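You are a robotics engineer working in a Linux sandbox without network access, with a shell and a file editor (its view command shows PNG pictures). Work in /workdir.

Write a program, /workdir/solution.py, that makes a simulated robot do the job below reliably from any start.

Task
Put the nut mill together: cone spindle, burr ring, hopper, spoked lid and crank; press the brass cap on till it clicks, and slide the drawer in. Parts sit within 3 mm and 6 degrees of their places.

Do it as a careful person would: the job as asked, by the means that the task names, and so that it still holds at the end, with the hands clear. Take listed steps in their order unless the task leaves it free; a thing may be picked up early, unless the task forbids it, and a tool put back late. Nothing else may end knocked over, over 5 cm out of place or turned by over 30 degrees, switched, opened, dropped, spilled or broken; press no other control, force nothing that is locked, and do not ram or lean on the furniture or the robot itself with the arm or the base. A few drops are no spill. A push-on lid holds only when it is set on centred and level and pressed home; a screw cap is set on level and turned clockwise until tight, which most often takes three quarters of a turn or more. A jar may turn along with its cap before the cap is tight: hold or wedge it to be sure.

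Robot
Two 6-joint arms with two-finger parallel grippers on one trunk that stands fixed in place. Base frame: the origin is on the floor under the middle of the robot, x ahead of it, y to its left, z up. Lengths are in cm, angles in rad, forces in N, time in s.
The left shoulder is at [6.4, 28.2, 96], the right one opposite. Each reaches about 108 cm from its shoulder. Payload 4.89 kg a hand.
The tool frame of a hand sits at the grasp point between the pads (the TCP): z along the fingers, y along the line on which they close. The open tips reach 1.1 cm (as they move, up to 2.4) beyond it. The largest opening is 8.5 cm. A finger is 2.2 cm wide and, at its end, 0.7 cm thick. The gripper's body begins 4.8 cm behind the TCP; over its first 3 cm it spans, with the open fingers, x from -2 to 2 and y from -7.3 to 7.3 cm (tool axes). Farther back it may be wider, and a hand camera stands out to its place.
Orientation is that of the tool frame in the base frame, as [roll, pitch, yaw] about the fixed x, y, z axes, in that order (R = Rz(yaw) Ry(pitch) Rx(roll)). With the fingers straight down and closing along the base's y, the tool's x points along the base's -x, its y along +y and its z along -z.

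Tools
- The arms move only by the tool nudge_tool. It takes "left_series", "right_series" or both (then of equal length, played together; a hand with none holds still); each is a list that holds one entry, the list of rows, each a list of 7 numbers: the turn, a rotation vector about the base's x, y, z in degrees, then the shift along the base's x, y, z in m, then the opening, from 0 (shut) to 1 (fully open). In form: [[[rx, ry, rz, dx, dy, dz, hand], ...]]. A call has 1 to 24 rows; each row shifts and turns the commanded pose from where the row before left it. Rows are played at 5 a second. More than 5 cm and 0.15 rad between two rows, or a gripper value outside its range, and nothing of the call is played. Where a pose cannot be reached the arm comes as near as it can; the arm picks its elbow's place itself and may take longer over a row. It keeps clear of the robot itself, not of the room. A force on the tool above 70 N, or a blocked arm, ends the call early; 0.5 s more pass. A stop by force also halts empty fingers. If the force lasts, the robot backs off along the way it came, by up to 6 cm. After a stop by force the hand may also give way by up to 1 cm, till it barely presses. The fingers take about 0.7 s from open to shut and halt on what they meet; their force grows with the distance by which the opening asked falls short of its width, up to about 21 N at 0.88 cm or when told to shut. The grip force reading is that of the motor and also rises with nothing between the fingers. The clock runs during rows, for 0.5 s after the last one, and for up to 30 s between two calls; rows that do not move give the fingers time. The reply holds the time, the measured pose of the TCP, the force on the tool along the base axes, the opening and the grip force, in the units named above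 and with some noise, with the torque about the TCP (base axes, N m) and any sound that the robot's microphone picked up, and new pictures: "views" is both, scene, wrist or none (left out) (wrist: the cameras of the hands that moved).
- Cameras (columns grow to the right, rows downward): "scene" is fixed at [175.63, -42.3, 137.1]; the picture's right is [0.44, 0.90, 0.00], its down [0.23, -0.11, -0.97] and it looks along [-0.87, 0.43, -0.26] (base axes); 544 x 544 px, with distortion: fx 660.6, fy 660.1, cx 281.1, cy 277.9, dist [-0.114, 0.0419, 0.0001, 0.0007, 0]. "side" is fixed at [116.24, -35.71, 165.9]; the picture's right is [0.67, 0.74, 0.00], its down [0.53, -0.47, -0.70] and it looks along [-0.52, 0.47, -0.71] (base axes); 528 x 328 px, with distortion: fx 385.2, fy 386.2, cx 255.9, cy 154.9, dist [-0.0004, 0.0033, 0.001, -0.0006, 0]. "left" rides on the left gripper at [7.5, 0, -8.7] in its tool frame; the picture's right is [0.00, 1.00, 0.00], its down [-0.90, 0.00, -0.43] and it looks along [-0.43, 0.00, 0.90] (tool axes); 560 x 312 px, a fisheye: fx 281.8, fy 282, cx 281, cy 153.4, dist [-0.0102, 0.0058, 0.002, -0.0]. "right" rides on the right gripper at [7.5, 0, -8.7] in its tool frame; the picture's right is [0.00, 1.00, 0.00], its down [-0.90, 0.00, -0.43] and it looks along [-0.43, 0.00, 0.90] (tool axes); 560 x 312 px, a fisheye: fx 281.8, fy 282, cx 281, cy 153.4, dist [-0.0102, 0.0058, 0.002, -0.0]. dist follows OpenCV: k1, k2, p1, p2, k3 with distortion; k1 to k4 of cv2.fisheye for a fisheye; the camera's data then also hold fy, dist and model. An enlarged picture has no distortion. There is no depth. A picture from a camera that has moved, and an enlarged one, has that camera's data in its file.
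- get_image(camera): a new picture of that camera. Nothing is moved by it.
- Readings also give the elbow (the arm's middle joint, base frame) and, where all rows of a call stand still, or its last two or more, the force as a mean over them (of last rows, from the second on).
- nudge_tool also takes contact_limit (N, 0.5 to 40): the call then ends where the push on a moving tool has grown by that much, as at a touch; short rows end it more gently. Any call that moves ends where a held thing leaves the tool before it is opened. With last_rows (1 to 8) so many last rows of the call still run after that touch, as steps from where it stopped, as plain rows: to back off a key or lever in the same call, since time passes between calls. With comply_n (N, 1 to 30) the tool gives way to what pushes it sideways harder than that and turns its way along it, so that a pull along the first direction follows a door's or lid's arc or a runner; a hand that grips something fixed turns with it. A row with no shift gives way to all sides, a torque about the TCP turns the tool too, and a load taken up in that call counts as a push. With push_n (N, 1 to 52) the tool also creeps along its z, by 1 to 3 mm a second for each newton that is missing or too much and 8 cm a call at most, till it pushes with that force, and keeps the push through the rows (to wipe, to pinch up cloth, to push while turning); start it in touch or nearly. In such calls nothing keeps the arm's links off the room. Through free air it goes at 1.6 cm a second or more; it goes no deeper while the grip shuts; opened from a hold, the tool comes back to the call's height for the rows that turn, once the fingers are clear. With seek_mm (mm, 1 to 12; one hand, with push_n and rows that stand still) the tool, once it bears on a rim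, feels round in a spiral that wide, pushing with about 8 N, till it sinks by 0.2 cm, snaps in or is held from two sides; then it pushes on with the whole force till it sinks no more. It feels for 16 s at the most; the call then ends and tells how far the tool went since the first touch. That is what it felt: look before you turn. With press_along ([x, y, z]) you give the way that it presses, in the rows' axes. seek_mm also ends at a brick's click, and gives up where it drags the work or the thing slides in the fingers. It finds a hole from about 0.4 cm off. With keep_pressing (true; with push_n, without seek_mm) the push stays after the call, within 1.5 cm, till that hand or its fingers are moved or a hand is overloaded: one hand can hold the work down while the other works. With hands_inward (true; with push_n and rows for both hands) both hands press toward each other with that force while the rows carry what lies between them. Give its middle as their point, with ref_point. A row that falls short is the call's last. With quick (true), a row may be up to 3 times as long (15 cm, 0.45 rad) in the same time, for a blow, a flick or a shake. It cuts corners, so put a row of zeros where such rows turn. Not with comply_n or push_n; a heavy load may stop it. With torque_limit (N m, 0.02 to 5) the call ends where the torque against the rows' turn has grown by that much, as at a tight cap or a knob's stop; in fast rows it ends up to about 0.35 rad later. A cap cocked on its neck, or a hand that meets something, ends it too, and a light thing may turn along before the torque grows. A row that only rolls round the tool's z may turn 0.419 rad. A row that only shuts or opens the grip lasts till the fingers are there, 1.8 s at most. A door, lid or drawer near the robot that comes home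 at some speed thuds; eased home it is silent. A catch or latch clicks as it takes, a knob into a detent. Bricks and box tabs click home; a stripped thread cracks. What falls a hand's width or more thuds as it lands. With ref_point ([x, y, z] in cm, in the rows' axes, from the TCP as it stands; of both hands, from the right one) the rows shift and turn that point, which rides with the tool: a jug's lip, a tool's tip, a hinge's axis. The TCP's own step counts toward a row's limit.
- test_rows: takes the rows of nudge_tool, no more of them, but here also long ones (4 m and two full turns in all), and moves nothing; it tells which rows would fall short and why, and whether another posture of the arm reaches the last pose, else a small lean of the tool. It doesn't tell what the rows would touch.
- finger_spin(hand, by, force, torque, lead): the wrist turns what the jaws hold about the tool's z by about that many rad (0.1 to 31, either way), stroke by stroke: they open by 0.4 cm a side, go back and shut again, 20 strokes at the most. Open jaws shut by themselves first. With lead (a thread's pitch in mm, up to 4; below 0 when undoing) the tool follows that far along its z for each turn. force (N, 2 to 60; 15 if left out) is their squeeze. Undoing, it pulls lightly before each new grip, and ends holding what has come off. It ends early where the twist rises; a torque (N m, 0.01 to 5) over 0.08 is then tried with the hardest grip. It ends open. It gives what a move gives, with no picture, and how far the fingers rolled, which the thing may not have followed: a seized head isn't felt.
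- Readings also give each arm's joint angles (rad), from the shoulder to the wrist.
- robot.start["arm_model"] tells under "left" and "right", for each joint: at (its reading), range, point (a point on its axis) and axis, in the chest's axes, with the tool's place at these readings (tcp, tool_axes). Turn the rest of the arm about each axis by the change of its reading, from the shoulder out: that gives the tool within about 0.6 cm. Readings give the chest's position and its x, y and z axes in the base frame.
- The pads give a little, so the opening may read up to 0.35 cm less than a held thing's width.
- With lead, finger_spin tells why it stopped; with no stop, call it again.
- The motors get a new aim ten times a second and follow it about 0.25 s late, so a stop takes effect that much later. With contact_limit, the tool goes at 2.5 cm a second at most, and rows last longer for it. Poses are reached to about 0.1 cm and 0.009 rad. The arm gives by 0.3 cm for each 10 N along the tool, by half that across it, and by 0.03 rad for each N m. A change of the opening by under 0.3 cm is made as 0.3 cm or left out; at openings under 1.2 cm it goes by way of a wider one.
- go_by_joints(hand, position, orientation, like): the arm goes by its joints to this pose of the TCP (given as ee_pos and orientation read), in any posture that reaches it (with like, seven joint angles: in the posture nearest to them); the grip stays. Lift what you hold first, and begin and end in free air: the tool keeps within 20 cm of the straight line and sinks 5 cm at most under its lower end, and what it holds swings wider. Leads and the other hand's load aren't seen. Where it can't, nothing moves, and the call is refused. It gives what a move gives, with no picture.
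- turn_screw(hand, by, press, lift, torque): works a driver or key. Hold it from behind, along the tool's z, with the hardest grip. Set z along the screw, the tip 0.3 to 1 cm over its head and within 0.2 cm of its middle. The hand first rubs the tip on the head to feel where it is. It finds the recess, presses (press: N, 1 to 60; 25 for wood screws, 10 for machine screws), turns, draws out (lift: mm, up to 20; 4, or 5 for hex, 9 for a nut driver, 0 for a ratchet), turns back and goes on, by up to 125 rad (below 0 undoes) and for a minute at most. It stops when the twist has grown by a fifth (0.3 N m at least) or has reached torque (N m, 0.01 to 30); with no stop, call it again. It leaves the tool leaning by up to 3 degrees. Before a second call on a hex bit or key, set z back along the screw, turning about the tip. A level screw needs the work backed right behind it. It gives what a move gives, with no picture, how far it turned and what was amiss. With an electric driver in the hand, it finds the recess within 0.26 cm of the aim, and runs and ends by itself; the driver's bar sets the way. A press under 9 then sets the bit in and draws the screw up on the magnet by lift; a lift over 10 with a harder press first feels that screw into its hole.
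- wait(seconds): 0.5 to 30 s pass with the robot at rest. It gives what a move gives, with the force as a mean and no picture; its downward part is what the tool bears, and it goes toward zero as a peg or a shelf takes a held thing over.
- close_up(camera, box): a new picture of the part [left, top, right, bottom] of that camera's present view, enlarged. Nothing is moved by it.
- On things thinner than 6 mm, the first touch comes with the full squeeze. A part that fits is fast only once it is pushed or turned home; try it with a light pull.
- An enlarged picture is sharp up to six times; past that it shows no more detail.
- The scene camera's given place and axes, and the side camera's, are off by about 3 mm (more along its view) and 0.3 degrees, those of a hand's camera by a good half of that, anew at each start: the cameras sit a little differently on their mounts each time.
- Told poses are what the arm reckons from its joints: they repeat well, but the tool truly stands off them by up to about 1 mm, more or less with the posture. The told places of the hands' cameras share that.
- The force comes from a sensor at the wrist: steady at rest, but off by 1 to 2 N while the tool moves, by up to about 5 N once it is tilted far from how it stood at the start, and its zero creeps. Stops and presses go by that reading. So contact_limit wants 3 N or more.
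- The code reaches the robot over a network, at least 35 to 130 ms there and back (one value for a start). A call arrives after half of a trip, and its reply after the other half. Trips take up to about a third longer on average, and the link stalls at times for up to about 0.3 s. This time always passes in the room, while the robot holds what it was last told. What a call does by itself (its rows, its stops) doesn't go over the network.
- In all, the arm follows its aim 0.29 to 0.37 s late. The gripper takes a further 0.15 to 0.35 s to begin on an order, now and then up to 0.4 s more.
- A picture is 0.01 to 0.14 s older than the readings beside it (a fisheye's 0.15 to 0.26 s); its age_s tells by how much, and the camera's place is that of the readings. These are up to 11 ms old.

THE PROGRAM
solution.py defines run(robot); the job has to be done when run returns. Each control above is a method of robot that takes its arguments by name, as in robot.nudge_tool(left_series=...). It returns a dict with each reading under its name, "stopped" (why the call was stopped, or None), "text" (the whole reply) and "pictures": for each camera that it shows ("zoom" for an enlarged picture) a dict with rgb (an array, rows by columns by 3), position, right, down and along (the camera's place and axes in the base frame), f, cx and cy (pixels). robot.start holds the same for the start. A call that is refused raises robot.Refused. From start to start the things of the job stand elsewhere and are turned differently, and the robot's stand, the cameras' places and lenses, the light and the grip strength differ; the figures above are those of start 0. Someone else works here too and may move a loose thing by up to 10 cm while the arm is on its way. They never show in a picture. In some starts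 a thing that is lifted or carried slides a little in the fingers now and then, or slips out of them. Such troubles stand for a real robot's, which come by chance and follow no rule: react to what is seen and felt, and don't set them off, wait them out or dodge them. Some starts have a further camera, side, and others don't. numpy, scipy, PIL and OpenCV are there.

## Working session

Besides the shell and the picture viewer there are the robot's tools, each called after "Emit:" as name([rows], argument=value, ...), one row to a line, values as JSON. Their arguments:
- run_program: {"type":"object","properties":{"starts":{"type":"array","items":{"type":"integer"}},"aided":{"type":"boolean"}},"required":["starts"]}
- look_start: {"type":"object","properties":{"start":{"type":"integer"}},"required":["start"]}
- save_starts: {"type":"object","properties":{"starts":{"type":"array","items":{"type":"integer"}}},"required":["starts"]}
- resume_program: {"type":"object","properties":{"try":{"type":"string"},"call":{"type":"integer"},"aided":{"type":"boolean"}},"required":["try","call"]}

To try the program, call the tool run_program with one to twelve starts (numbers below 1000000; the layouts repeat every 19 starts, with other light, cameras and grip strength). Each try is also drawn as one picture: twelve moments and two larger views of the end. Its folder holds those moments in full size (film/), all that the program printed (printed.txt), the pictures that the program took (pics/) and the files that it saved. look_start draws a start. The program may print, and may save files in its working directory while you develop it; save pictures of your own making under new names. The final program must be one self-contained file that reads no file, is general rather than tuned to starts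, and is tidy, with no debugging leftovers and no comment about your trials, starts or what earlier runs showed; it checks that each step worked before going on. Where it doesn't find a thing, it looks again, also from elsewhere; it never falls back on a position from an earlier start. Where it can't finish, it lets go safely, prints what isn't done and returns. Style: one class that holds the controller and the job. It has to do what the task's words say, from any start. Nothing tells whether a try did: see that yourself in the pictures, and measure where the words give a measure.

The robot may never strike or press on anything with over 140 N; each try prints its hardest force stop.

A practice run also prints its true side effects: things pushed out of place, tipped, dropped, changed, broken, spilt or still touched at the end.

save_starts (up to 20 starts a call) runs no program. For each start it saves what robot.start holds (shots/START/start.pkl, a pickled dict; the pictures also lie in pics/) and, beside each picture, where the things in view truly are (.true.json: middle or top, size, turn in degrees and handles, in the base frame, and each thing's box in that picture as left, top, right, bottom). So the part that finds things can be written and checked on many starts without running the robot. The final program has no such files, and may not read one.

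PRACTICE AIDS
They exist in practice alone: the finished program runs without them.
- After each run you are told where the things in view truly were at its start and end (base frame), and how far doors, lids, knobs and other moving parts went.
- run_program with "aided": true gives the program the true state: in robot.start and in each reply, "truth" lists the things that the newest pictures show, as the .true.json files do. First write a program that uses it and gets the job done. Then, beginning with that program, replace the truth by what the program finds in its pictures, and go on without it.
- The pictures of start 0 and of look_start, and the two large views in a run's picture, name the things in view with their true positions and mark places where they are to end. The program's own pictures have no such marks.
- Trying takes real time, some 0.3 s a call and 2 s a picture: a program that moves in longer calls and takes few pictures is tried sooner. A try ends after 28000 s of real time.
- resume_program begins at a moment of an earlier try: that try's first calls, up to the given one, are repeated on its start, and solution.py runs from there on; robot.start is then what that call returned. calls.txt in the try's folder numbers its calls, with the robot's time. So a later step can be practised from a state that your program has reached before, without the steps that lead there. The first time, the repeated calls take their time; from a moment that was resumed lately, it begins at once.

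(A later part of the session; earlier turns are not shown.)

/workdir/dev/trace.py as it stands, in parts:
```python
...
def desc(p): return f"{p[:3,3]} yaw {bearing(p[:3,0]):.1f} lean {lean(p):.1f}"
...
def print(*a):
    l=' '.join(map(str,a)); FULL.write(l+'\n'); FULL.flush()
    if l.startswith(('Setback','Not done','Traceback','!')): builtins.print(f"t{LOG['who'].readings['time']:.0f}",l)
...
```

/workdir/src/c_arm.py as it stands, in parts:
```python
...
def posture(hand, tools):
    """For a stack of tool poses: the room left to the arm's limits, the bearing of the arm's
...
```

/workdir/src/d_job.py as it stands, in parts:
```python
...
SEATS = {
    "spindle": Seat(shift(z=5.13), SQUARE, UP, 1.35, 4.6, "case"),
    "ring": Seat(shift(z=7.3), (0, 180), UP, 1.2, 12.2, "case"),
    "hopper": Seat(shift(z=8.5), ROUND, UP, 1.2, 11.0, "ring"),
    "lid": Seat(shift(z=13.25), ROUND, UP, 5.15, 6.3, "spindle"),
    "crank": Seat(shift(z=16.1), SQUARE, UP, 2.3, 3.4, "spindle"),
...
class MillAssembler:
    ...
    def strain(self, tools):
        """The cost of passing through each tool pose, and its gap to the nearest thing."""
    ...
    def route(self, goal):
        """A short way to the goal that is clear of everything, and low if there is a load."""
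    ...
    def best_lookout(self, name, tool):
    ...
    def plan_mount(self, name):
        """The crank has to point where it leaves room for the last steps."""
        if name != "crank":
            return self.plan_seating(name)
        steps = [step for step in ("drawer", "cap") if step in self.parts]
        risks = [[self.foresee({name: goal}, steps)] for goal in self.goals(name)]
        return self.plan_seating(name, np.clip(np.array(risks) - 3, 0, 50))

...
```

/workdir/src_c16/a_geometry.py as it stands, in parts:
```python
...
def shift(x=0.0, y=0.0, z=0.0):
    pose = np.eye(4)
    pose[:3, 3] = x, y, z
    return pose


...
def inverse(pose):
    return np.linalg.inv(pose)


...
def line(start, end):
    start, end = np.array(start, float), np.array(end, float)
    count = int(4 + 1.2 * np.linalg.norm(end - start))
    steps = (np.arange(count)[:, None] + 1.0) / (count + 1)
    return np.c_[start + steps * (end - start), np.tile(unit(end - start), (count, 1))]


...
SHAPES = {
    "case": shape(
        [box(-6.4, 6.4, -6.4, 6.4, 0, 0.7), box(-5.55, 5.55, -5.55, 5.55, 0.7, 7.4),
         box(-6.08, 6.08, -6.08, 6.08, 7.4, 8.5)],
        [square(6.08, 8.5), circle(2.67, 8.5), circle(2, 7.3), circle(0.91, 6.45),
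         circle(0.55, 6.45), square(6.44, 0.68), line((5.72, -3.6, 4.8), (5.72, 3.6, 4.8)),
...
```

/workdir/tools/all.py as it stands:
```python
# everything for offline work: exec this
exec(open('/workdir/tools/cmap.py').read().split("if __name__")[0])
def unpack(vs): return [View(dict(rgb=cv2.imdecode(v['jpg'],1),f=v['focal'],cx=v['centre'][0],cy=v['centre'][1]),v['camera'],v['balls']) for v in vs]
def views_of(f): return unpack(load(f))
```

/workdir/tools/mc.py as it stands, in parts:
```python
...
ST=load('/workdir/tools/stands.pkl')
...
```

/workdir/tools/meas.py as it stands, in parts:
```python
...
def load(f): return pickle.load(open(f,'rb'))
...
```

```bash
cd /workdir; sed -n 60,127p src/c_arm.py; sed -n 235,400p src/d_job.py; cat tools/routes.py tools/routes2.py
```

```text
    centres = np.stack(centres, axis=1) + base
    return room, np.degrees(swing), np.concatenate([centres, 0 * centres[..., :1] + 5.2], axis=2)


def carried(tools, balls):
    """The balls' places for a stack of tool poses."""
    centres = balls[:, :3] @ tools[:, :3, :3].transpose(0, 2, 1) + tools[:, None, :3, 3]
    return np.concatenate([centres, 0 * centres[..., :1] + balls[:, 3:]], axis=2)


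def winding(hand, tools):
    """The hand's heading, counted on through the range that the wrist can turn."""
    middle = posture(hand, tools)[1] + 180
    return middle + wrap(bearing(tools[:, :3, 1].T) + 90 - middle)


def between(hand, start, end, fractions):
    """Tool poses along a straight move that turns the way round that the wrist can go."""
    ends = np.array([start, end])
    heading = winding(hand, ends)
    first, last = (turn(z=-h) @ pose for h, pose in zip(heading, ends))
    t = np.array(fractions)[:, None]
    swings = Rotation.from_rotvec((heading[0] + t * (heading[1] - heading[0])) * UP, degrees=True)
    tilts = Rotation.from_rotvec(t * turn_between(first, last), degrees=True)
    tools = np.tile(start, (len(t), 1, 1))
    tools[:, :3, :3] = (swings * tilts).as_matrix() @ first[:3, :3]
    tools[:, :3, 3] += t * (end - start)[:3, 3]
    return tools


def straight(hand, start, end, step=3.0, angle=7.0):
    """The poses of a straight move in steps of at most the given size, without the start."""
    turns = Rotation.from_matrix(between(hand, start, end, np.linspace(0, 1, 9))[:, :3, :3])
    swept = 8 * np.degrees((turns[1:] * turns[:-1].inv()).magnitude().max())
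    count = int(max(np.linalg.norm(end[:3, 3] - start[:3, 3]) / step, swept / angle)) + 1
    return between(hand, start, end, np.arange(1, count + 1) / count)


def raised(pose, *heights):
    return np.array([shift(z=height) @ pose for height in heights])


def way_out(tool):
    """The poses by which the hand leaves a part: back along its fingers, then up."""
    back = tool @ shift(z=-4)
    return [tool, tool @ shift(z=-2), back, shift(z=7 - (back - tool)[2, 3]) @ back]


def cheapest_way(stops, rates, true_cost):
    """The legs of a cheap way from the first of the stops to the second. A leg's cost is guessed
    from the rates per length at its ends and middle, and worked out once it looks worth taking."""
    fit_ones = np.r_[0, 1, 2 + np.flatnonzero(rates[2:] < 100)]
    places, ends = stops[fit_ones], rates[fit_ones]
    middles = rates[cKDTree(stops).query((places[:, None] + places) / 2)[1]]
    lengths = np.linalg.norm(places[:, None] - places, axis=2) + 1
    costs = lengths * (ends[:, None] + middles + ends) / 3
    known = np.zeros(costs.shape, bool)
    while True:
        before, way = dijkstra(costs, indices=0, return_predecessors=True)[1], [1]
        while way[0] > 0:
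            way.insert(0, before[way[0]])
        fresh = [leg for leg in zip(way, way[1:]) if not known[leg]]
        if not fresh:
            return list(zip(fit_ones[way], fit_ones[way[1:]]))
        for i, j in fresh:
            costs[i, j], known[i, j] = true_cost(fit_ones[i], fit_ones[j]) + 1, True
        costs[~known] *= 1.005

    def bodies(self, *without):
        return [(SHAPES[name], pose) for name, pose in self.parts.items() if name not in without]

    def clearance(self, hand, tools, balls, bodies, margin):
        """For each tool pose: the room to the arm's limits, the gap to each of the bodies and
        lastly to the counter, and each ball's gap to the clutter."""
        room, _, arm = posture(hand, tools)
        balls = np.concatenate([carried(tools, balls), arm], axis=1)
        centres, radii = balls[..., :3], balls[..., 3]
        gaps = [distance(*body, centres, radii.ravel() + margin) for body in bodies]
        gaps = (np.array(gaps + [centres[..., 2] - COUNTER]) - radii).min(axis=2)
        return room, gaps, self.clutter.query(centres, distance_upper_bound=8)[0] - radii

    def risk(self, hand, tools, balls, bodies, margin=1.5, shunned=0):
        """For each tool pose, a cost for coming near things and limits; infinite past them.
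        shunned: how many of the first bodies should not even be brushed."""
        if len(tools) > 3000:
            return np.concatenate([self.risk(hand, half, balls, bodies, margin, shunned)
                                   for half in np.array_split(tools, 2)])
        fine = (posture(hand, tools)[0] >= 0) & (tools[:, 2] @ [0, 0, -12, 1] > COUNTER + 4)
        costs = np.full(len(tools), np.inf)
        room, gaps, loose = self.clearance(hand, tools[fine], balls, bodies, margin)
        cost = (np.maximum(1 - gaps / margin, 0) ** 2).sum(axis=0)
        cost += 6 * (np.maximum(1 - gaps[:shunned] / 0.7, 0) ** 2).sum(axis=0)
        crowding = np.maximum(1 - loose / (margin + 0.5), 0) ** 2
        cost += 6 * crowding.max(axis=1) + 0.1 * crowding.sum(axis=1)
        cost += 2 * np.maximum(1 - room / 4, 0) ** 2
        cost += np.interp(gaps.min(axis=0), (-0.25, 0), (15, 0))
        costs[fine] = np.where(gaps.min(axis=0) < -0.25, np.inf, cost)
        return costs

    def room_around(self, points, names):
        gaps = [distance(SHAPES[name], self.parts[name], points, 3) for name in names]
        return np.min(gaps + [self.clutter.query(points)[0]], axis=0)

    def hazard(self, name, points):
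        """How bad a place it is for the part to come down under each of the points: on other
        things, behind the case, or outside the area that the parts show to be counter."""
        ground = points * [1, 1, 0] + (COUNTER + 0.5) * UP
        inside = np.array([cv2.pointPolygonTest(self.work_area, p[:2], True) for p in ground])
        room = self.room_around(ground, set(self.parts) - {name}) - radius_of(SHAPES[name])
        behind = ground[:, 0] - self.parts["case"][0, 3]
        return (2 * np.maximum(1 - inside / 5, 0) ** 2 + 2 * np.clip(1 - room / 4, 0, 1)
                + np.maximum(behind / 8, 0) ** 2)

    def strain(self, tools):
        """The cost of passing through each tool pose, and its gap to the nearest thing."""
        balls, fall = hand_balls(self.finger_gap()), 0.0
        if self.held:
            load = np.pad(apply(self.in_hand, SHAPES[self.held].skin), ((0, 0), (0, 1)))
            balls, load = np.vstack([balls, load]), carried(tools, load)[..., :3]
            height = np.maximum(load[..., 2].min(axis=1) - COUNTER, 0)
            fall = height / 6 + (1 + height / 10) * self.hazard(self.held, load.mean(axis=1))
        room, gaps, loose = self.clearance(self.hand, tools, balls, self.bodies(self.held), 2.5)
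        gap = np.min([*gaps[:-1], 2 * gaps[-1], loose.min(axis=1) - 0.5], axis=0)
        limits = 3 * np.maximum(1 - room / 3, 0) ** 2 + 5000 * (room < 0)
        nearness = 8 * np.maximum(2.5 - gap, 0) ** 3 + 1000 * np.maximum(1.2 - gap, 0) ** 2
        return 1 + fall + limits + nearness, gap

    def route(self, goal):
        """A short way to the goal that is clear of everything, and low if there is a load."""
        hand, start = self.hand, self.aim
        direct = straight(hand, start, goal)
        if self.strain(direct)[0].max() < 2:
            return direct
        ends = np.array([start[:3, 3], goal[:3, 3]])
        middle = ends.mean(axis=0)
        mill = self.parts["case"][:3, 3] if "case" in self.parts else middle
        rings = [mill + compass(*ring) for ring in ((4, 120), (11, 45), (16, 40), (22, 36))]
        places = np.vstack([ends, ends - [5, 0, 0], middle, middle + compass(10, 90), *rings,
                            (56, 25 * SIDE[hand], 0)])
        levels = [ends[:, 2].max(), *(ends[:, 2].min() + np.array([0, 4, 9, 16, 25]))]
        turns = between(hand, start, goal, (0, 0.5, 1))
        if not self.held and np.ptp(winding(hand, turns)) > 90:
            turns[1] = hand_turn(winding(hand, turns)[1], 0)
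        stops = np.array([start, goal] + [shift(*([x, y, z] - tool[:3, 3])) @ tool for tool in turns
                                          for x, y, _ in places for z in levels])
        turned = np.r_[0, 1, np.repeat((0, 0.5, 1), len(places) * len(levels))]
        steps = np.c_[stops[:, :3, 3] / 3, turned * len(straight(hand, start, goal, 999))]
        legs = cheapest_way(steps, self.strain(stops)[0],
                            lambda i, j: self.strain(straight(hand, stops[i], stops[j]))[0].sum())
        return np.concatenate([straight(hand, stops[i], stops[j]) for i, j in legs])

    def travel(self, goal):
        """Follows a route to the goal; slowly and by feel where it comes near something."""
        route = self.route(goal)
        room = posture(self.hand, route)[0]
        if room[2:].min(initial=0) < min(room[0], 0) - 1:
            raise Setback("there is no way within the arm's reach")
        near = self.strain(route)[1] < 1.2
        near[1:] |= near[:-1].copy()
        for part in np.split(np.arange(len(route)), np.flatnonzero(np.diff(near)) + 1):
            tools, caution = [*route[part], route[part[-1]]], {}
            if near[part[0]]:
                legs = zip([self.aim, *tools], tools)
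                tools = np.concatenate([straight(self.hand, *leg, 0.5, 3) for leg in legs])
                caution = {"contact_limit": 8.0}
            if self.play(tools, **caution):
                raise Setback("the arm was stopped on its way")

    def park(self):
        self.travel(shift(38, 48 * SIDE[self.hand], 124) @ hand_turn(180, 0))

    def use(self, hand):
        """Makes this the working hand, with the other one out of its way."""
        if hand != self.hand:
            self.park()
            self.hand = hand
            self.aim = self.tool()
            self.opening = min(self.finger_gap(), FULL_OPENING)

    # ------------------------------------------------------------ looking

    def picture(self, frame):
        """An enlarged view of that box of the working hand's camera."""
        self.readings.update(self.robot.close_up(camera=self.hand, box=frame))
        picture, tool = self.readings["pictures"]["zoom"], self.tool()
        camera = tool @ self.camera_error.get(self.hand, np.eye(4)) @ CAMERA
        axes = np.c_[picture["right"], picture["down"], picture["along"]]
        camera[:3, :3] = Rotation.from_matrix(axes).as_matrix()
        if self.held:
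            self.parts[self.held] = tool @ self.in_hand
        return View(picture, camera, carried(tool[None], hand_balls(self.finger_gap()))[0])

    def zoom(self, points):
        """An enlarged view of the points, placed by a rough model of the fisheye."""
        lens = self.robot.start["pictures"][self.hand]
        size = np.array(lens["rgb"].shape[1::-1])
        local = apply(inverse(self.tool() @ CAMERA), points)
        angle = np.arctan2(np.linalg.norm(local[:, :2], axis=1), local[:, 2])
        pixels = [lens["cx"], lens["cy"]] + lens["f"] * angle[:, None] * unit(local[:, :2])
        low, high = np.clip([pixels.min(axis=0), pixels.max(axis=0)], 0, size)
        half = np.clip(0.5 * (high - low).max() + 12, 47, size.min() / 2)
        middle = np.clip((low + high) / 2, half, size - half)
        return self.picture([int(round(v)) for v in (*(middle - half), *(middle + half))])

    def view_of(self, name):
        return self.zoom(apply(self.parts[name], SHAPES[name].edges[:, :3]))

    def calibrate(self):
        """Finds how far the camera is off its told place, from how it sees the fingers."""
        errors = []
        for opening in (2.0, 3.0, 4.2):
            self.set_fingers(opening)
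            model, tool = pads(self.finger_gap(), tip_reach(self.finger_gap())), self.tool()
            view = self.zoom(apply(tool, model.edges[:, :3]))
            view.balls = view.balls[:0]
            found = fit(model, tool, [view], (0.18, 0.18, 0.18, 0, 0, 0))
            errors.append((inverse(found.pose) @ tool)[:3, 3] * (found.support > 0.5))
        self.camera_error[self.hand] = shift(*np.median(errors, axis=0))

    def survey(self):
        """Overlapping views from above, with one hand after the other."""
        views = []
        for hand in sorted(SIDE, key=lambda hand: hand == self.hand):
            self.use(hand)
            places = SURVEY_PLACES[hand]
            for x, heading, tilt in ((52, 60, 25.5), (67, 60, 25.5), (82, 55, 25.5), (94, 30, 35)):
                places = places[::-1]
                for dx, y in places:
                    turned = hand_turn(-SIDE[hand] * heading, tilt)
                    tool = shift(x + dx, y, COUNTER + 40) @ turned @ shift(*-CAMERA[:3, 3])
                    if posture(hand, tool[None])[0][0] > 0:
                        self.travel(tool)
                        if hand not in self.camera_error:
                            self.calibrate()
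# routes.py seed n : loaded routes from random fallen places, old vs new strain
exec(open('/workdir/tools/mc.py').read().split("if __name__")[0])
import textwrap
old=open('/workdir/src_c16/d_job.py').read(); i=old.index('    def hazard('); ns=dict(globals()); exec(textwrap.dedent(old[i:old.index('    def route(')]),ns); OLD=ns['strain']; NEW=MillAssembler.strain; HZ={OLD:ns['hazard'],NEW:MillAssembler.hazard}
oc=open('/workdir/src_c16/c_arm.py').read(); exec(oc[oc.index('def cheapest_way'):],ns); CW={OLD:ns['cheapest_way'],NEW:cheapest_way}
def fine(J,r):
    t=np.concatenate([straight(J.hand,a,b,0.7,3) for a,b in zip([J.aim,*r],r)]); g=NEW(J,t)[1]
    return g, posture(J.hand,t)[0].min()
for k in ([int(x) for x in sys.argv[1].split(',')] if ',' in sys.argv[1] else range(int(sys.argv[1]),int(sys.argv[1])+int(sys.argv[2]))):
    rng=np.random.default_rng(k); name=(list(SEATS)[1:]+['drawer','drawer'])[k%8]; L=int(rng.integers(19))
    J=scene(L,name,rng,0); m=SHAPES[name]
    for _ in range(100):
        T=shift(*J.parts['case'][:2,3]+rng.uniform(-28,28,2),90)@turn(z=rng.uniform(0,360))
        if J.room_around(apply(T,m.skin),set(J.parts)-{name}).min()>1 and not overlap((m,T),J.bodies(name)) and -6<cv2.pointPolygonTest(J.work_area,tuple(T[:2,3]),True)<3: J.parts[name]=T; break
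    p=J.plan_seating(name)
    if p.cost>12: continue
    J.hand=p.hand; J.aim=shift(z=3)@J.parts[name]@p.hold; J.readings[p.hand+'_opening']=p.grip.width; J.held=name; J.in_hand=inverse(p.hold)
    goal=J.best_lookout(name,p.goal@p.hold); out=[]
    for f in (OLD,NEW):
        MillAssembler.strain=f; MillAssembler.hazard=HZ[f]; cheapest_way=CW[f]; t=time.time(); r=J.route(goal); t=time.time()-t; g,room=fine(J,r)
        o=min(cv2.pointPolygonTest(J.work_area,tuple(apply(T@J.in_hand,middle_of(m))[:2]),True) for T in r); out.append((g.min(),'gap %.1f (ends %.1f %.1f) room %.1f n %d top %.0f out %.0f %.1fs'%(g.min(),g[0],g[-1],room,len(r),r[:,2,3].max(),o,t)))
    MillAssembler.strain=NEW
    print('LOW' if min(out)[0]<1 else 'ok ',k,L,name,'|',out[0][1],'|',out[1][1],flush=True)
# routes2.py L.. : normal loaded routes, old vs new
exec(open('/workdir/tools/routes.py').read().split("for k in ([int")[0])
for L in map(int,sys.argv[1:]):
    J=job(L); J.parts=dict(ST[L][0]); J.clutter=cKDTree(ST[L][1]); J.work_area=ST[L][2]; line=[]
    for name in SEATS:
        p=J.plan_mount(name); m=SHAPES[name]
        J.hand=p.hand; J.aim=shift(z=3)@J.parts[name]@p.hold; J.readings[p.hand+'_opening']=p.grip.width; J.held=name; J.in_hand=inverse(p.hold)
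        goal=J.best_lookout(name,p.goal@p.hold); out=[]
        for f in (OLD,NEW):
            MillAssembler.strain=f; MillAssembler.hazard=HZ[f]; cheapest_way=CW[f]; r=J.route(goal); g,room=fine(J,r)
            o=np.array([cv2.pointPolygonTest(J.work_area,tuple(apply(T@J.in_hand,middle_of(m))[:2]),True) for T in r])
            out.append('g%.1f o%.0f/%d n%d'%(g.min(),o.min(),(o<-2).sum(),len(r)))
        if out[0]!=out[1] or g.min()<1.2: line.append(name+' '+' -> '.join(out))
        J.held=None; J.parts[name]=p.goal; J.mounted.append(name)
    print(L,' | '.join(line),flush=True)
```

```bash
cd /workdir; export OMP_NUM_THREADS=1; timeout 200 python3 -u tools/r221.py; sed -i 's/1000 \* np.maximum(1.2 - gap, 0) \*\* 2/3000 * np.maximum(1.5 - gap, 0) ** 2/' src/d_job.py; echo ---; timeout 200 python3 -u tools/r221.py
```

```text
[63.42 26.31 92.92] yaw -149.2 lean 0.2 0.9780481457710266 case [69.7  6.5 90. ] yaw -144.0 lean 0.0
[62.13 23.75 92.92] yaw -148.1 lean 0.1 cost 6.9 gap 5.5
[60.85 21.19 92.92] yaw -147.1 lean 0.1 cost 8.4 gap 4.2
[59.57 18.63 92.91] yaw -146.1 lean 0.1 cost 11.0 gap 3.0
[58.29 16.07 92.91] yaw -145.0 lean 0.0 cost 13.9 gap 2.6
[57.   13.51 92.91] yaw -144.0 lean 0.0 cost 16.8 gap 2.6
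[56.45 11.01 92.91] yaw -144.0 lean 0.0 cost 18.8 gap 2.0
[55.9   8.51 92.91] yaw -144.0 lean 0.0 cost 454.3 gap 0.6
[55.35  6.01 92.91] yaw -144.0 lean 0.0 cost 26.8 gap 1.6
[54.8   3.51 92.91] yaw -144.0 lean 0.0 cost 20.9 gap 2.8
[54.25  1.01 92.91] yaw -144.0 lean 0.0 cost 23.1 gap 4.7
[53.7  -1.49 92.91] yaw -144.0 lean 0.0 cost 25.4 gap 5.8
[56.2  -1.49 93.53] yaw -144.0 lean 0.0 cost 19.1 gap 4.6
[58.7  -1.49 94.14] yaw -144.0 lean 0.0 cost 13.7 gap 2.6
---
[63.42 26.31 92.92] yaw -149.2 lean 0.2 0.9780481457710266 case [69.7  6.5 90. ] yaw -144.0 lean 0.0
[62.13 23.75 92.92] yaw -148.1 lean 0.1 cost 6.9 gap 5.5
[60.85 21.19 92.92] yaw -147.1 lean 0.1 cost 8.4 gap 4.2
[59.57 18.63 92.91] yaw -146.1 lean 0.1 cost 11.0 gap 3.0
[58.29 16.07 92.91] yaw -145.0 lean 0.0 cost 13.9 gap 2.6
[57.   13.51 92.91] yaw -144.0 lean 0.0 cost 16.8 gap 2.6
[56.45 11.01 92.91] yaw -144.0 lean 0.0 cost 18.8 gap 2.0
[55.9   8.51 92.91] yaw -144.0 lean 0.0 cost 2591.1 gap 0.6
[55.35  6.01 92.91] yaw -144.0 lean 0.0 cost 26.8 gap 1.6
[54.8   3.51 92.91] yaw -144.0 lean 0.0 cost 20.9 gap 2.8
[54.25  1.01 92.91] yaw -144.0 lean 0.0 cost 23.1 gap 4.7
[53.7  -1.49 92.91] yaw -144.0 lean 0.0 cost 25.4 gap 5.8
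[56.2  -1.49 93.53] yaw -144.0 lean 0.0 cost 19.1 gap 4.6
[58.7  -1.49 94.14] yaw -144.0 lean 0.0 cost 13.7 gap 2.6
```

```bash
cd /workdir; export OMP_NUM_THREADS=1; cat > tools/r221b.py <<'E'
__name__='x'
exec(open('/workdir/tools/r221.py').read())
cw=cheapest_way
def cheapest_way(stops,rates,tc):
    n=[0]
    def t(i,j):
        n[0]+=1; c=tc(i,j)
        if n[0]<25: print((stops[i]*[3,3,3,1]).round(0),(stops[j]*[3,3,3,1]).round(0),round(c))
        return c
    t0=time.time(); r=cw(stops,rates,t); print('calls',n[0],'nodes',(rates<100).sum(),len(rates),time.time()-t0); return r
r=J.route(goal)
print(desc(J.aim),desc(goal))
for dx in (0,-1,-2,-4,-8):
  for dz in (0,4,9,16):
    T=shift(dx,0,dz)@r[6]; c,g=J.strain(T[None]); print(dx,dz,'%.0f %.1f room %.1f'%(c[0],g[0],posture('left',T[None])[0][0]))
E
timeout 200 python3 -u tools/r221b.py
```

```text
[61. 25. 96.  0.] [55. 12. 96.  0.] 57
[55. 12. 96.  0.] [56. -3. 98.  1.] 26689
[61. 25. 96.  0.] [55. 12. 96.  1.] 57
[55. 12. 96.  1.] [56. -3. 98.  1.] 24276
[61. 25. 96.  0.] [55. 12. 96.  0.] 57
[55. 12. 96.  0.] [56. -3. 98.  1.] 29579
[55. 12. 96.  1.] [56. -3. 98.  1.] 24276
[56. -3. 98.  1.] [56. -3. 98.  1.] 14
[55. 12. 96.  0.] [56. -3. 98.  1.] 26689
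[55. 12. 96.  1.] [56. -3. 96.  1.] 21838
[56. -3. 96.  1.] [56. -3. 98.  1.] 14
[55. 12. 96.  0.] [56. -3. 96.  1.] 24082
[55. 12. 96.  0.] [56. -3. 96.  1.] 26741
[55. 12. 96.  0.] [56. -3. 98.  1.] 29579
[61. 25. 96.  0.] [55. 12. 98.  0.] 61
[55. 12. 98.  0.] [56. -3. 98.  1.] 27560
[61. 25. 96.  0.] [55. 12. 98.  1.] 61
[55. 12. 98.  1.] [56. -3. 98.  1.] 24670
[55. 12. 98.  1.] [56. -3. 96.  1.] 22973
[55. 12. 98.  0.] [56. -3. 96.  1.] 25814
[55. 12. 96.  1.] [56. -3. 96.  0.] 22678
[56. -3. 96.  0.] [56. -3. 98.  1.] 14
[55. 12. 96.  0.] [56. -3. 96.  0.] 25048
[55. 12. 96.  0.] [56. -3. 96.  0.] 28586
calls 609 nodes 432 722 10.727208375930786
[60.94 24.98 96.49] yaw 30.7 lean 150.3 [56.36 -3.03 97.72] yaw 35.9 lean 150.5
0 0 2591 0.6 room 15.4
0 4 6413 0.1 room 15.4
0 9 36 1.7 room 15.4
0 16 282 1.2 room 15.4
-1 0 341 1.2 room 15.4
-1 4 2253 0.6 room 15.4
-1 9 36 2.2 room 15.4
-1 16 50 1.8 room 15.4
-2 0 26 1.8 room 15.3
-2 4 38 1.5 room 15.3
-2 9 40 2.8 room 15.3
-2 16 52 2.4 room 15.3
-4 0 29 3.0 room 15.2
-4 4 38 3.0 room 15.2
-4 9 49 3.3 room 15.2
-4 16 65 3.2 room 15.2
-8 0 44 5.8 room 14.9
-8 4 57 7.0 room 14.9
-8 9 74 6.9 room 14.9
-8 16 98 6.8 room 14.9
```

```bash
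cd /workdir; export OMP_NUM_THREADS=1; cp -r src src_c17; python3 - <<'E'
exec(open('/workdir/tools/ed.py').read())
s=open(C).read()
s=s.replace('''            costs[i, j], known[i, j] = true_cost(fit_ones[i], fit_ones[j]) + 1, True
''','''            costs[i, j], known[i, j] = true_cost(fit_ones[i], fit_ones[j]) + 1, True
            alike = np.outer(lengths[i] < 2.4, lengths[j] < 2.4) & ~known
            costs[alike] = np.clip(costs[i, j], costs[alike], 1.5 * costs[alike])
''')
open(C,'w').write(s)
E
sed -i 's/3000 \* np.maximum(1.5 - gap, 0) \*\* 2/1000 * np.maximum(1.2 - gap, 0) ** 2/' src/d_job.py
timeout 200 python3 -u tools/r221b.py | grep calls;  timeout 200 python3 -u tools/r221.py
```

```text
calls 34 nodes 453 722 0.8332946300506592
[63.42 26.31 92.92] yaw -149.2 lean 0.2 0.9780481457710266 case [69.7  6.5 90. ] yaw -144.0 lean 0.0
[60.95 26.31 92.92] yaw -149.2 lean 0.2 cost 9.4 gap 5.8
[58.48 26.32 92.92] yaw -149.2 lean 0.2 cost 14.4 gap 5.8
[58.   23.54 92.92] yaw -148.7 lean 0.2 cost 14.7 gap 5.8
[57.52 20.76 92.92] yaw -148.1 lean 0.1 cost 15.2 gap 5.8
[57.05 17.98 92.92] yaw -147.6 lean 0.1 cost 15.7 gap 4.5
[56.57 15.2  92.92] yaw -147.1 lean 0.1 cost 17.4 gap 3.7
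[56.09 12.42 92.92] yaw -146.6 lean 0.1 cost 18.7 gap 2.6
[55.61  9.63 92.91] yaw -146.1 lean 0.1 cost 30.6 gap 1.4
[55.13  6.85 92.91] yaw -145.6 lean 0.1 cost 31.6 gap 1.4
[54.65  4.07 92.91] yaw -145.0 lean 0.0 cost 21.4 gap 2.6
[54.18  1.29 92.91] yaw -144.5 lean 0.0 cost 23.3 gap 4.6
[53.7  -1.49 92.91] yaw -144.0 lean 0.0 cost 25.4 gap 5.8
[56.2  -1.49 93.53] yaw -144.0 lean 0.0 cost 19.1 gap 4.6
[58.7  -1.49 94.14] yaw -144.0 lean 0.0 cost 13.7 gap 2.6
```

```bash
cd /workdir; export OMP_NUM_THREADS=1; (timeout 550 python3 -u tools/routes.py 5,19,24,31,47,1021,1047 > /tmp/a.txt 2>&1; timeout 300 python3 -u tools/routes.py 200 25 >> /tmp/a.txt 2>&1) & timeout 560 python3 -u tools/routes2.py 0 1 2 3 4 5 6 7 8 9 10 11 12 13 14 15 16 17 18; wait; cat /tmp/a.txt
```

```text
0 spindle g1.2 o3/0 n10 -> g1.2 o3/0 n11 | lid g1.2 o4/0 n13 -> g1.2 o5/0 n12 | cap g1.2 o2/0 n13 -> g1.3 o2/0 n15
1 spindle g1.2 o4/0 n7 -> g0.9 o4/0 n6 | hopper g4.6 o6/0 n9 -> g4.4 o6/0 n9 | drawer g0.5 o0/0 n25 -> g2.0 o-3/2 n25
2 spindle g1.0 o11/0 n10 -> g1.0 o11/0 n10 | lid g1.2 o5/0 n15 -> g1.2 o5/0 n15 | cap g1.0 o3/0 n11 -> g1.4 o3/0 n12 | drawer g1.2 o0/0 n15 -> g2.6 o-7/5 n12
3 spindle g1.1 o5/0 n8 -> g1.1 o5/0 n8 | hopper g1.3 o6/0 n15 -> g1.2 o7/0 n14 | cap g1.1 o2/0 n14 -> g1.3 o2/0 n14
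4 spindle g1.2 o7/0 n7 -> g1.2 o6/0 n7 | ring g1.9 o3/0 n15 -> g2.4 o2/0 n13 | lid g1.2 o3/0 n13 -> g1.1 o3/0 n14
5 spindle g1.2 o5/0 n7 -> g1.2 o5/0 n8 | lid g1.2 o6/0 n12 -> g1.1 o5/0 n12 | crank g1.1 o3/0 n13 -> g0.9 o3/0 n13
6 ring g1.0 o2/0 n11 -> g1.1 o2/0 n14 | lid g1.1 o5/0 n12 -> g1.1 o5/0 n12 | cap g1.0 o1/0 n8 -> g1.0 o1/0 n8 | drawer g1.3 o-0/0 n17 -> g1.0 o-0/0 n16
7 spindle g1.2 o5/0 n8 -> g1.2 o5/0 n6 | hopper g2.5 o6/0 n17 -> g2.5 o6/0 n16 | lid g2.5 o6/0 n12 -> g2.1 o5/0 n12 | crank g1.1 o2/0 n9 -> g1.2 o0/0 n11
8 spindle g1.2 o5/0 n9 -> g1.2 o5/0 n8 | crank g1.1 o5/0 n16 -> g1.2 o5/0 n17
9 cap g1.1 o2/0 n15 -> g1.4 o3/0 n16
10 spindle g1.2 o5/0 n7 -> g1.2 o5/0 n8 | hopper g1.4 o5/0 n16 -> g2.5 o1/0 n17 | lid g1.2 o5/0 n14 -> g1.2 o5/0 n14 | crank g0.9 o1/0 n28 -> g1.2 o-0/0 n33
11 spindle g1.2 o5/0 n9 -> g1.2 o5/0 n10
12 crank g1.2 o8/0 n34 -> g1.0 o9/0 n32 | cap g1.5 o3/0 n17 -> g1.5 o3/0 n16 | drawer g0.9 o-9/11 n23 -> g1.0 o-9/11 n21
13 lid g1.8 o4/0 n13 -> g2.5 o4/0 n13 | crank g1.3 o2/0 n19 -> g1.3 o2/0 n15 | cap g1.2 o3/0 n15 -> g1.1 o3/0 n15
14 lid g1.7 o6/0 n9 -> g2.2 o6/0 n10 | crank g1.3 o4/0 n52 -> g1.1 o4/0 n51 | cap g1.2 o2/0 n16 -> g1.4 o2/0 n18
15 lid g1.2 o6/0 n13 -> g1.0 o6/0 n15
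16 lid g1.0 o5/0 n14 -> g1.0 o5/0 n14
17 spindle g1.1 o6/0 n11 -> g1.2 o5/0 n12 | ring g2.5 o2/0 n17 -> g1.2 o5/0 n11 | hopper g1.3 o6/0 n16 -> g1.4 o6/0 n15 | lid g1.1 o6/0 n12 -> g1.1 o6/0 n12 | cap g1.2 o3/0 n14 -> g1.2 o3/0 n14
18 spindle g1.2 o7/0 n7 -> g1.2 o6/0 n7 | hopper g2.5 o2/0 n16 -> g2.1 o4/0 n16 | lid g1.2 o6/0 n13 -> g1.1 o5/0 n14 | drawer g1.0 o1/0 n17 -> g1.6 o2/0 n17
LOW 5 12 drawer | gap 0.1 (ends 6.0 2.6) room 2.2 n 62 top 98 out -9 1.6s | gap 1.8 (ends 6.0 2.6) room 2.2 n 70 top 122 out -4 2.6s
LOW 19 11 crank | gap 0.4 (ends 2.5 1.3) room 5.3 n 12 top 112 out -1 0.6s | gap 1.3 (ends 2.5 1.3) room 3.2 n 14 top 112 out -1 0.7s
LOW 24 7 ring | gap 0.1 (ends 2.5 2.5) room 1.0 n 10 top 113 out -4 0.7s | gap 1.5 (ends 2.5 2.5) room 0.7 n 14 top 113 out -5 0.9s
LOW 31 10 drawer | gap 1.0 (ends 6.0 2.6) room 4.7 n 71 top 101 out -2 3.1s | gap 1.5 (ends 6.0 2.6) room 4.2 n 65 top 106 out -2 1.6s
LOW 47 1 drawer | gap 0.6 (ends 1.5 2.6) room 2.5 n 13 top 98 out -0 4.1s | gap 1.2 (ends 1.2 2.6) room 1.8 n 14 top 98 out -3 1.3s
LOW 1021 3 drawer | gap -0.0 (ends 6.0 2.6) room 2.5 n 16 top 98 out -4 4.3s | gap 2.5 (ends 6.0 2.6) room 2.6 n 16 top 98 out -6 1.2s
LOW 1047 2 drawer | gap 0.7 (ends 5.6 2.6) room 1.6 n 16 top 98 out 0 1.7s | gap 2.5 (ends 5.6 2.6) room 1.6 n 21 top 98 out -0 0.8s
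ok  200 0 ring | gap 2.5 (ends 3.0 3.5) room 9.1 n 12 top 113 out -1 0.6s | gap 2.5 (ends 3.0 3.5) room 9.1 n 12 top 113 out -1 1.1s
ok  201 5 hopper | gap 3.0 (ends 5.2 3.8) room 15.7 n 8 top 117 out -2 0.5s | gap 3.0 (ends 5.2 3.8) room 15.7 n 8 top 117 out -2 1.0s
ok  202 3 lid | gap 1.1 (ends 2.8 1.3) room 12.4 n 17 top 113 out -3 1.1s | gap 1.1 (ends 2.8 1.3) room 12.4 n 17 top 113 out -3 1.3s
ok  203 6 crank | gap 1.5 (ends 4.1 1.5) room 5.7 n 11 top 112 out -1 1.6s | gap 1.5 (ends 4.1 1.5) room 5.7 n 11 top 112 out -1 0.9s
ok  204 14 cap | gap 1.2 (ends 6.5 1.3) room 9.8 n 12 top 112 out -0 0.6s | gap 1.3 (ends 6.0 1.3) room 9.8 n 14 top 112 out -0 1.2s
ok  206 10 drawer | gap 1.5 (ends 2.6 2.6) room 3.3 n 18 top 98 out -1 0.8s | gap 1.6 (ends 2.6 2.6) room 6.3 n 20 top 98 out -1 0.9s
ok  207 2 drawer | gap 1.9 (ends 6.0 2.6) room 3.7 n 26 top 98 out -4 1.1s | gap 1.9 (ends 6.0 2.6) room 3.7 n 26 top 98 out -4 0.7s
ok  208 16 ring | gap 2.5 (ends 2.5 3.3) room 11.1 n 8 top 113 out 0 0.4s | gap 2.5 (ends 2.5 3.3) room 11.1 n 8 top 113 out 0 0.6s
ok  209 13 hopper | gap 2.9 (ends 6.0 5.8) room 11.7 n 14 top 117 out -2 0.5s | gap 2.9 (ends 6.0 5.8) room 11.7 n 14 top 117 out -2 0.9s
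ok  210 5 lid | gap 1.2 (ends 6.0 1.3) room 3.9 n 18 top 113 out -1 0.7s | gap 1.2 (ends 6.0 1.3) room 3.9 n 16 top 113 out -1 0.6s
ok  211 3 crank | gap 1.3 (ends 6.3 1.3) room 13.9 n 9 top 112 out -6 0.4s | gap 1.3 (ends 6.3 1.3) room 13.9 n 9 top 112 out -6 0.7s
ok  212 0 cap | gap 1.1 (ends 3.8 1.4) room 4.4 n 12 top 112 out -2 0.7s | gap 1.1 (ends 3.8 1.4) room 1.6 n 11 top 112 out -2 0.5s
ok  213 3 drawer | gap 1.9 (ends 5.4 2.6) room 13.4 n 40 top 98 out -2 0.8s | gap 1.7 (ends 5.4 2.6) room 13.6 n 39 top 98 out -2 1.9s
ok  214 0 drawer | gap 2.6 (ends 6.0 2.6) room 11.9 n 28 top 98 out -1 0.5s | gap 2.6 (ends 6.0 2.6) room 11.9 n 28 top 98 out -1 0.6s
ok  215 16 drawer | gap 2.5 (ends 6.1 2.6) room 2.0 n 7 top 98 out 2 0.8s | gap 2.5 (ends 6.1 2.6) room 2.0 n 7 top 98 out 2 0.6s
ok  216 18 ring | gap 2.6 (ends 5.1 4.5) room 11.9 n 11 top 113 out -1 0.6s | gap 1.5 (ends 4.8 4.5) room 11.9 n 11 top 113 out -0 1.1s
ok  217 14 hopper | gap 1.5 (ends 1.5 5.4) room 14.6 n 13 top 117 out 0 0.9s | gap 1.5 (ends 1.5 5.4) room 14.6 n 13 top 117 out 0 1.1s
ok  218 11 lid | gap 1.2 (ends 2.4 1.3) room 13.7 n 14 top 113 out -2 0.9s | gap 1.2 (ends 2.4 1.3) room 13.7 n 14 top 113 out -2 1.3s
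ok  219 2 crank | gap 1.1 (ends 6.0 1.3) room 1.6 n 16 top 112 out -2 0.8s | gap 1.3 (ends 6.0 1.3) room 0.9 n 17 top 112 out -2 0.9s
ok  220 15 cap | gap 1.4 (ends 5.9 1.4) room 8.5 n 17 top 112 out -4 0.7s | gap 1.4 (ends 5.9 1.4) room 8.5 n 17 top 112 out -4 1.1s
ok  222 7 drawer | gap 2.6 (ends 6.0 2.6) room 3.7 n 46 top 98 out -3 0.9s | gap 2.6 (ends 6.0 2.6) room 3.7 n 46 top 98 out -3 0.6s
ok  223 6 drawer | gap 1.8 (ends 6.0 2.6) room 0.6 n 57 top 98 out -2 1.5s | gap 1.8 (ends 6.0 2.6) room 0.6 n 57 top 98 out -2 0.7s
ok  224 15 ring | gap 2.4 (ends 5.1 3.5) room 11.8 n 12 top 113 out -2 0.5s | gap 2.4 (ends 5.1 3.5) room 11.8 n 12 top 113 out -2 0.9s
```

```bash
cd /workdir; export OMP_NUM_THREADS=1; cat > tools/routes3.py <<'E'
exec(open('/workdir/tools/routes.py').read().split("for k in ([int")[0])
for L in map(int,sys.argv[1:]):
    J=job(L); J.parts=dict(ST[L][0]); J.clutter=cKDTree(ST[L][1]); J.work_area=ST[L][2]; line=[]
    print(L,'area',J.work_area.reshape(-1,2).round(0).tolist(),'case',desc(J.parts['case']))
    for name in SEATS:
        p=J.plan_mount(name); m=SHAPES[name]
        if name=='drawer':
          J.hand=p.hand; J.aim=shift(z=3)@J.parts[name]@p.hold; J.readings[p.hand+'_opening']=p.grip.width; J.held=name; J.in_hand=inverse(p.hold)
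          goal=J.best_lookout(name,p.goal@p.hold); out=[]
          for f in (OLD,NEW):
            MillAssembler.strain=f; MillAssembler.hazard=HZ[f]; cheapest_way=CW[f]; r=J.route(goal); c,g=NEW(J,r)
            print('  total %.0f'%c.sum(),' '.join('(%.0f %.0f %.0f|%.0f)'%(*(T@J.in_hand)[:3,3],ci) for T,ci in zip(r,c)))
        J.held=None; J.parts[name]=p.goal; J.mounted.append(name)
E
timeout 300 python3 -u tools/routes3.py 1 2 12
```

```text
1 area [[87.0, 8.0], [87.0, 33.0], [81.0, 53.0], [80.0, 54.0], [71.0, 58.0], [70.0, 55.0], [69.0, 52.0], [68.0, 51.0], [64.0, 20.0], [64.0, 18.0], [68.0, -20.0], [69.0, -21.0], [70.0, -22.0], [71.0, -23.0], [73.0, -23.0], [74.0, -23.0], [75.0, -22.0], [76.0, -22.0], [77.0, -21.0], [84.0, -5.0], [85.0, -4.0]] case [80.03 14.31 90.  ] yaw -174.0 lean 0.0
  total 120 (73 52 93|2) (73 53 93|2) (73 53 93|2) (73 53 93|1) (73 53 93|1) (72 54 93|1) (72 54 93|2) (72 54 93|2) (72 54 93|2) (72 54 93|2) (72 54 93|2) (72 51 93|2) (71 48 93|2) (71 45 93|2) (71 41 93|2) (70 38 93|2) (70 35 93|2) (69 32 93|3) (69 29 93|3) (69 26 93|4) (68 23 93|13) (68 19 93|49) (67 16 93|7) (67 13 93|6) (67 13 94|6)
  total 105 (73 51 93|1) (73 49 93|1) (73 48 93|1) (72 46 93|1) (72 45 93|2) (72 43 93|2) (71 41 93|2) (71 40 93|2) (71 38 93|2) (71 36 93|2) (70 35 93|2) (68 33 93|2) (65 32 93|4) (63 30 93|8) (63 29 93|7) (64 27 93|7) (64 26 93|6) (65 24 93|6) (65 23 94|6) (65 21 94|6) (66 20 94|7) (66 18 94|6) (66 16 94|6) (66 15 94|6) (67 13 94|6)
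2 area [[97.0, 29.0], [96.0, 30.0], [96.0, 30.0], [67.0, 31.0], [66.0, 31.0], [64.0, 28.0], [61.0, -1.0], [61.0, -2.0], [65.0, -26.0], [67.0, -28.0], [68.0, -28.0], [70.0, -28.0], [71.0, -28.0], [72.0, -27.0], [88.0, -13.0], [88.0, -12.0], [89.0, -10.0]] case [76.14  7.92 90.  ] yaw -164.0 lean 0.0
  total 148 (72 27 95|2) (70 26 97|3) (69 26 100|4) (68 26 102|6) (67 23 102|6) (67 20 102|9) (66 18 102|13) (66 15 102|13) (65 12 102|32) (64 9 102|16) (64 7 102|11) (63 4 102|10) (63 4 99|8) (63 4 97|7) (63 4 94|7)
  total 105 (72 25 93|2) (71 22 93|2) (68 21 93|4) (66 20 93|6) (63 18 93|8) (61 17 93|13) (58 16 93|18) (59 14 93|15) (60 11 93|12) (61 9 94|10) (62 7 94|8) (63 4 94|7)
12 area [[88.0, 17.0], [86.0, 36.0], [86.0, 37.0], [86.0, 37.0], [85.0, 37.0], [63.0, 31.0], [62.0, 21.0], [61.0, 8.0], [62.0, -12.0], [66.0, -22.0], [67.0, -24.0], [68.0, -25.0], [72.0, -26.0], [85.0, -20.0], [87.0, -19.0], [87.0, -18.0], [88.0, -16.0], [88.0, -15.0]] case [69.54  6.62 90.  ] yaw -144.0 lean 0.0
  total 262 (67 26 93|3) (67 26 93|3) (67 26 93|3) (68 26 93|3) (68 25 93|3) (68 25 93|3) (68 25 93|3) (69 25 93|3) (67 27 93|2) (65 29 93|4) (63 27 93|5) (62 24 93|7) (60 22 93|10) (58 19 93|13) (57 17 93|17) (55 14 93|20) (54 12 93|24) (55 9 93|32) (56 6 93|42) (57 4 93|22) (58 1 93|15) (59 -1 93|13) (59 -1 94|14)
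  total 286 (66 26 93|2) (66 27 93|2) (66 27 93|2) (66 28 93|2) (66 28 93|3) (65 29 93|3) (65 29 93|3) (65 29 93|4) (63 27 93|5) (62 24 93|7) (60 22 93|10) (58 19 93|13) (57 17 93|17) (55 14 93|20) (54 12 93|24) (54 9 93|25) (55 7 93|68) (56 5 93|27) (57 3 93|18) (58 1 94|15) (59 -1 94|14)
```

```bash
cd /workdir; ls shots | head -50; ls shots/2 shots/2/pics 2>/dev/null
```

```text
0
1
10
11
12
13
14
15
16
17
18
19
2
27
3
38
4
46
5
6
7
8
9
shots/2:
pics
start.pkl

shots/2/pics:
000_left.json
000_left.png
000_left.true.json
000_right.json
000_right.png
000_right.true.json
000_scene.json
000_scene.png
000_scene.true.json
000_side.json
000_side.png
000_side.true.json
```

```bash
cd /workdir; cat > tools/edge.py <<'E'
import json,sys,cv2,numpy as np
out=[]
for L in map(int,sys.argv[1:]):
    d=json.load(open(f'/workdir/shots/{L}/pics/000_scene.json')); im=cv2.imread(f'/workdir/shots/{L}/pics/000_scene.png')
    R=np.array([d['right'],d['down'],d['along']]); p=np.array(d['position'])
    K=np.array([[d['f'],0,d['cx']],[0,d.get('fy',d['f']),d['cy']],[0,0,1]]); dist=np.array(d.get('dist',[0]*5),float)
    xs,ys=np.meshgrid(np.arange(30,120,0.2),np.arange(-50,70,0.2),indexing='ij')
    P=np.stack([xs,ys,0*xs+90],-1).reshape(-1,3); c=(P-p)@R.T
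    uv=cv2.projectPoints(c,np.zeros(3),np.zeros(3),K,dist)[0].reshape(*xs.shape,2).astype(np.float32)
    top=cv2.remap(im,uv[...,0],uv[...,1],cv2.INTER_LINEAR)
    for x in range(40,120,10):
        cv2.line(top,(0,(x-30)*5),(30,(x-30)*5),(0,0,255),1); cv2.putText(top,str(x),(32,(x-30)*5+4),0,0.45,(0,0,255),1)
    cv2.putText(top,'L%d'%L,(500,20),0,0.7,(0,255,255),2)
    out.append(top)
cv2.imwrite('/workdir/pics/edge.png',np.hstack(out))
E
python3 tools/edge.py 1 2 12
```

```text
(no output)
```

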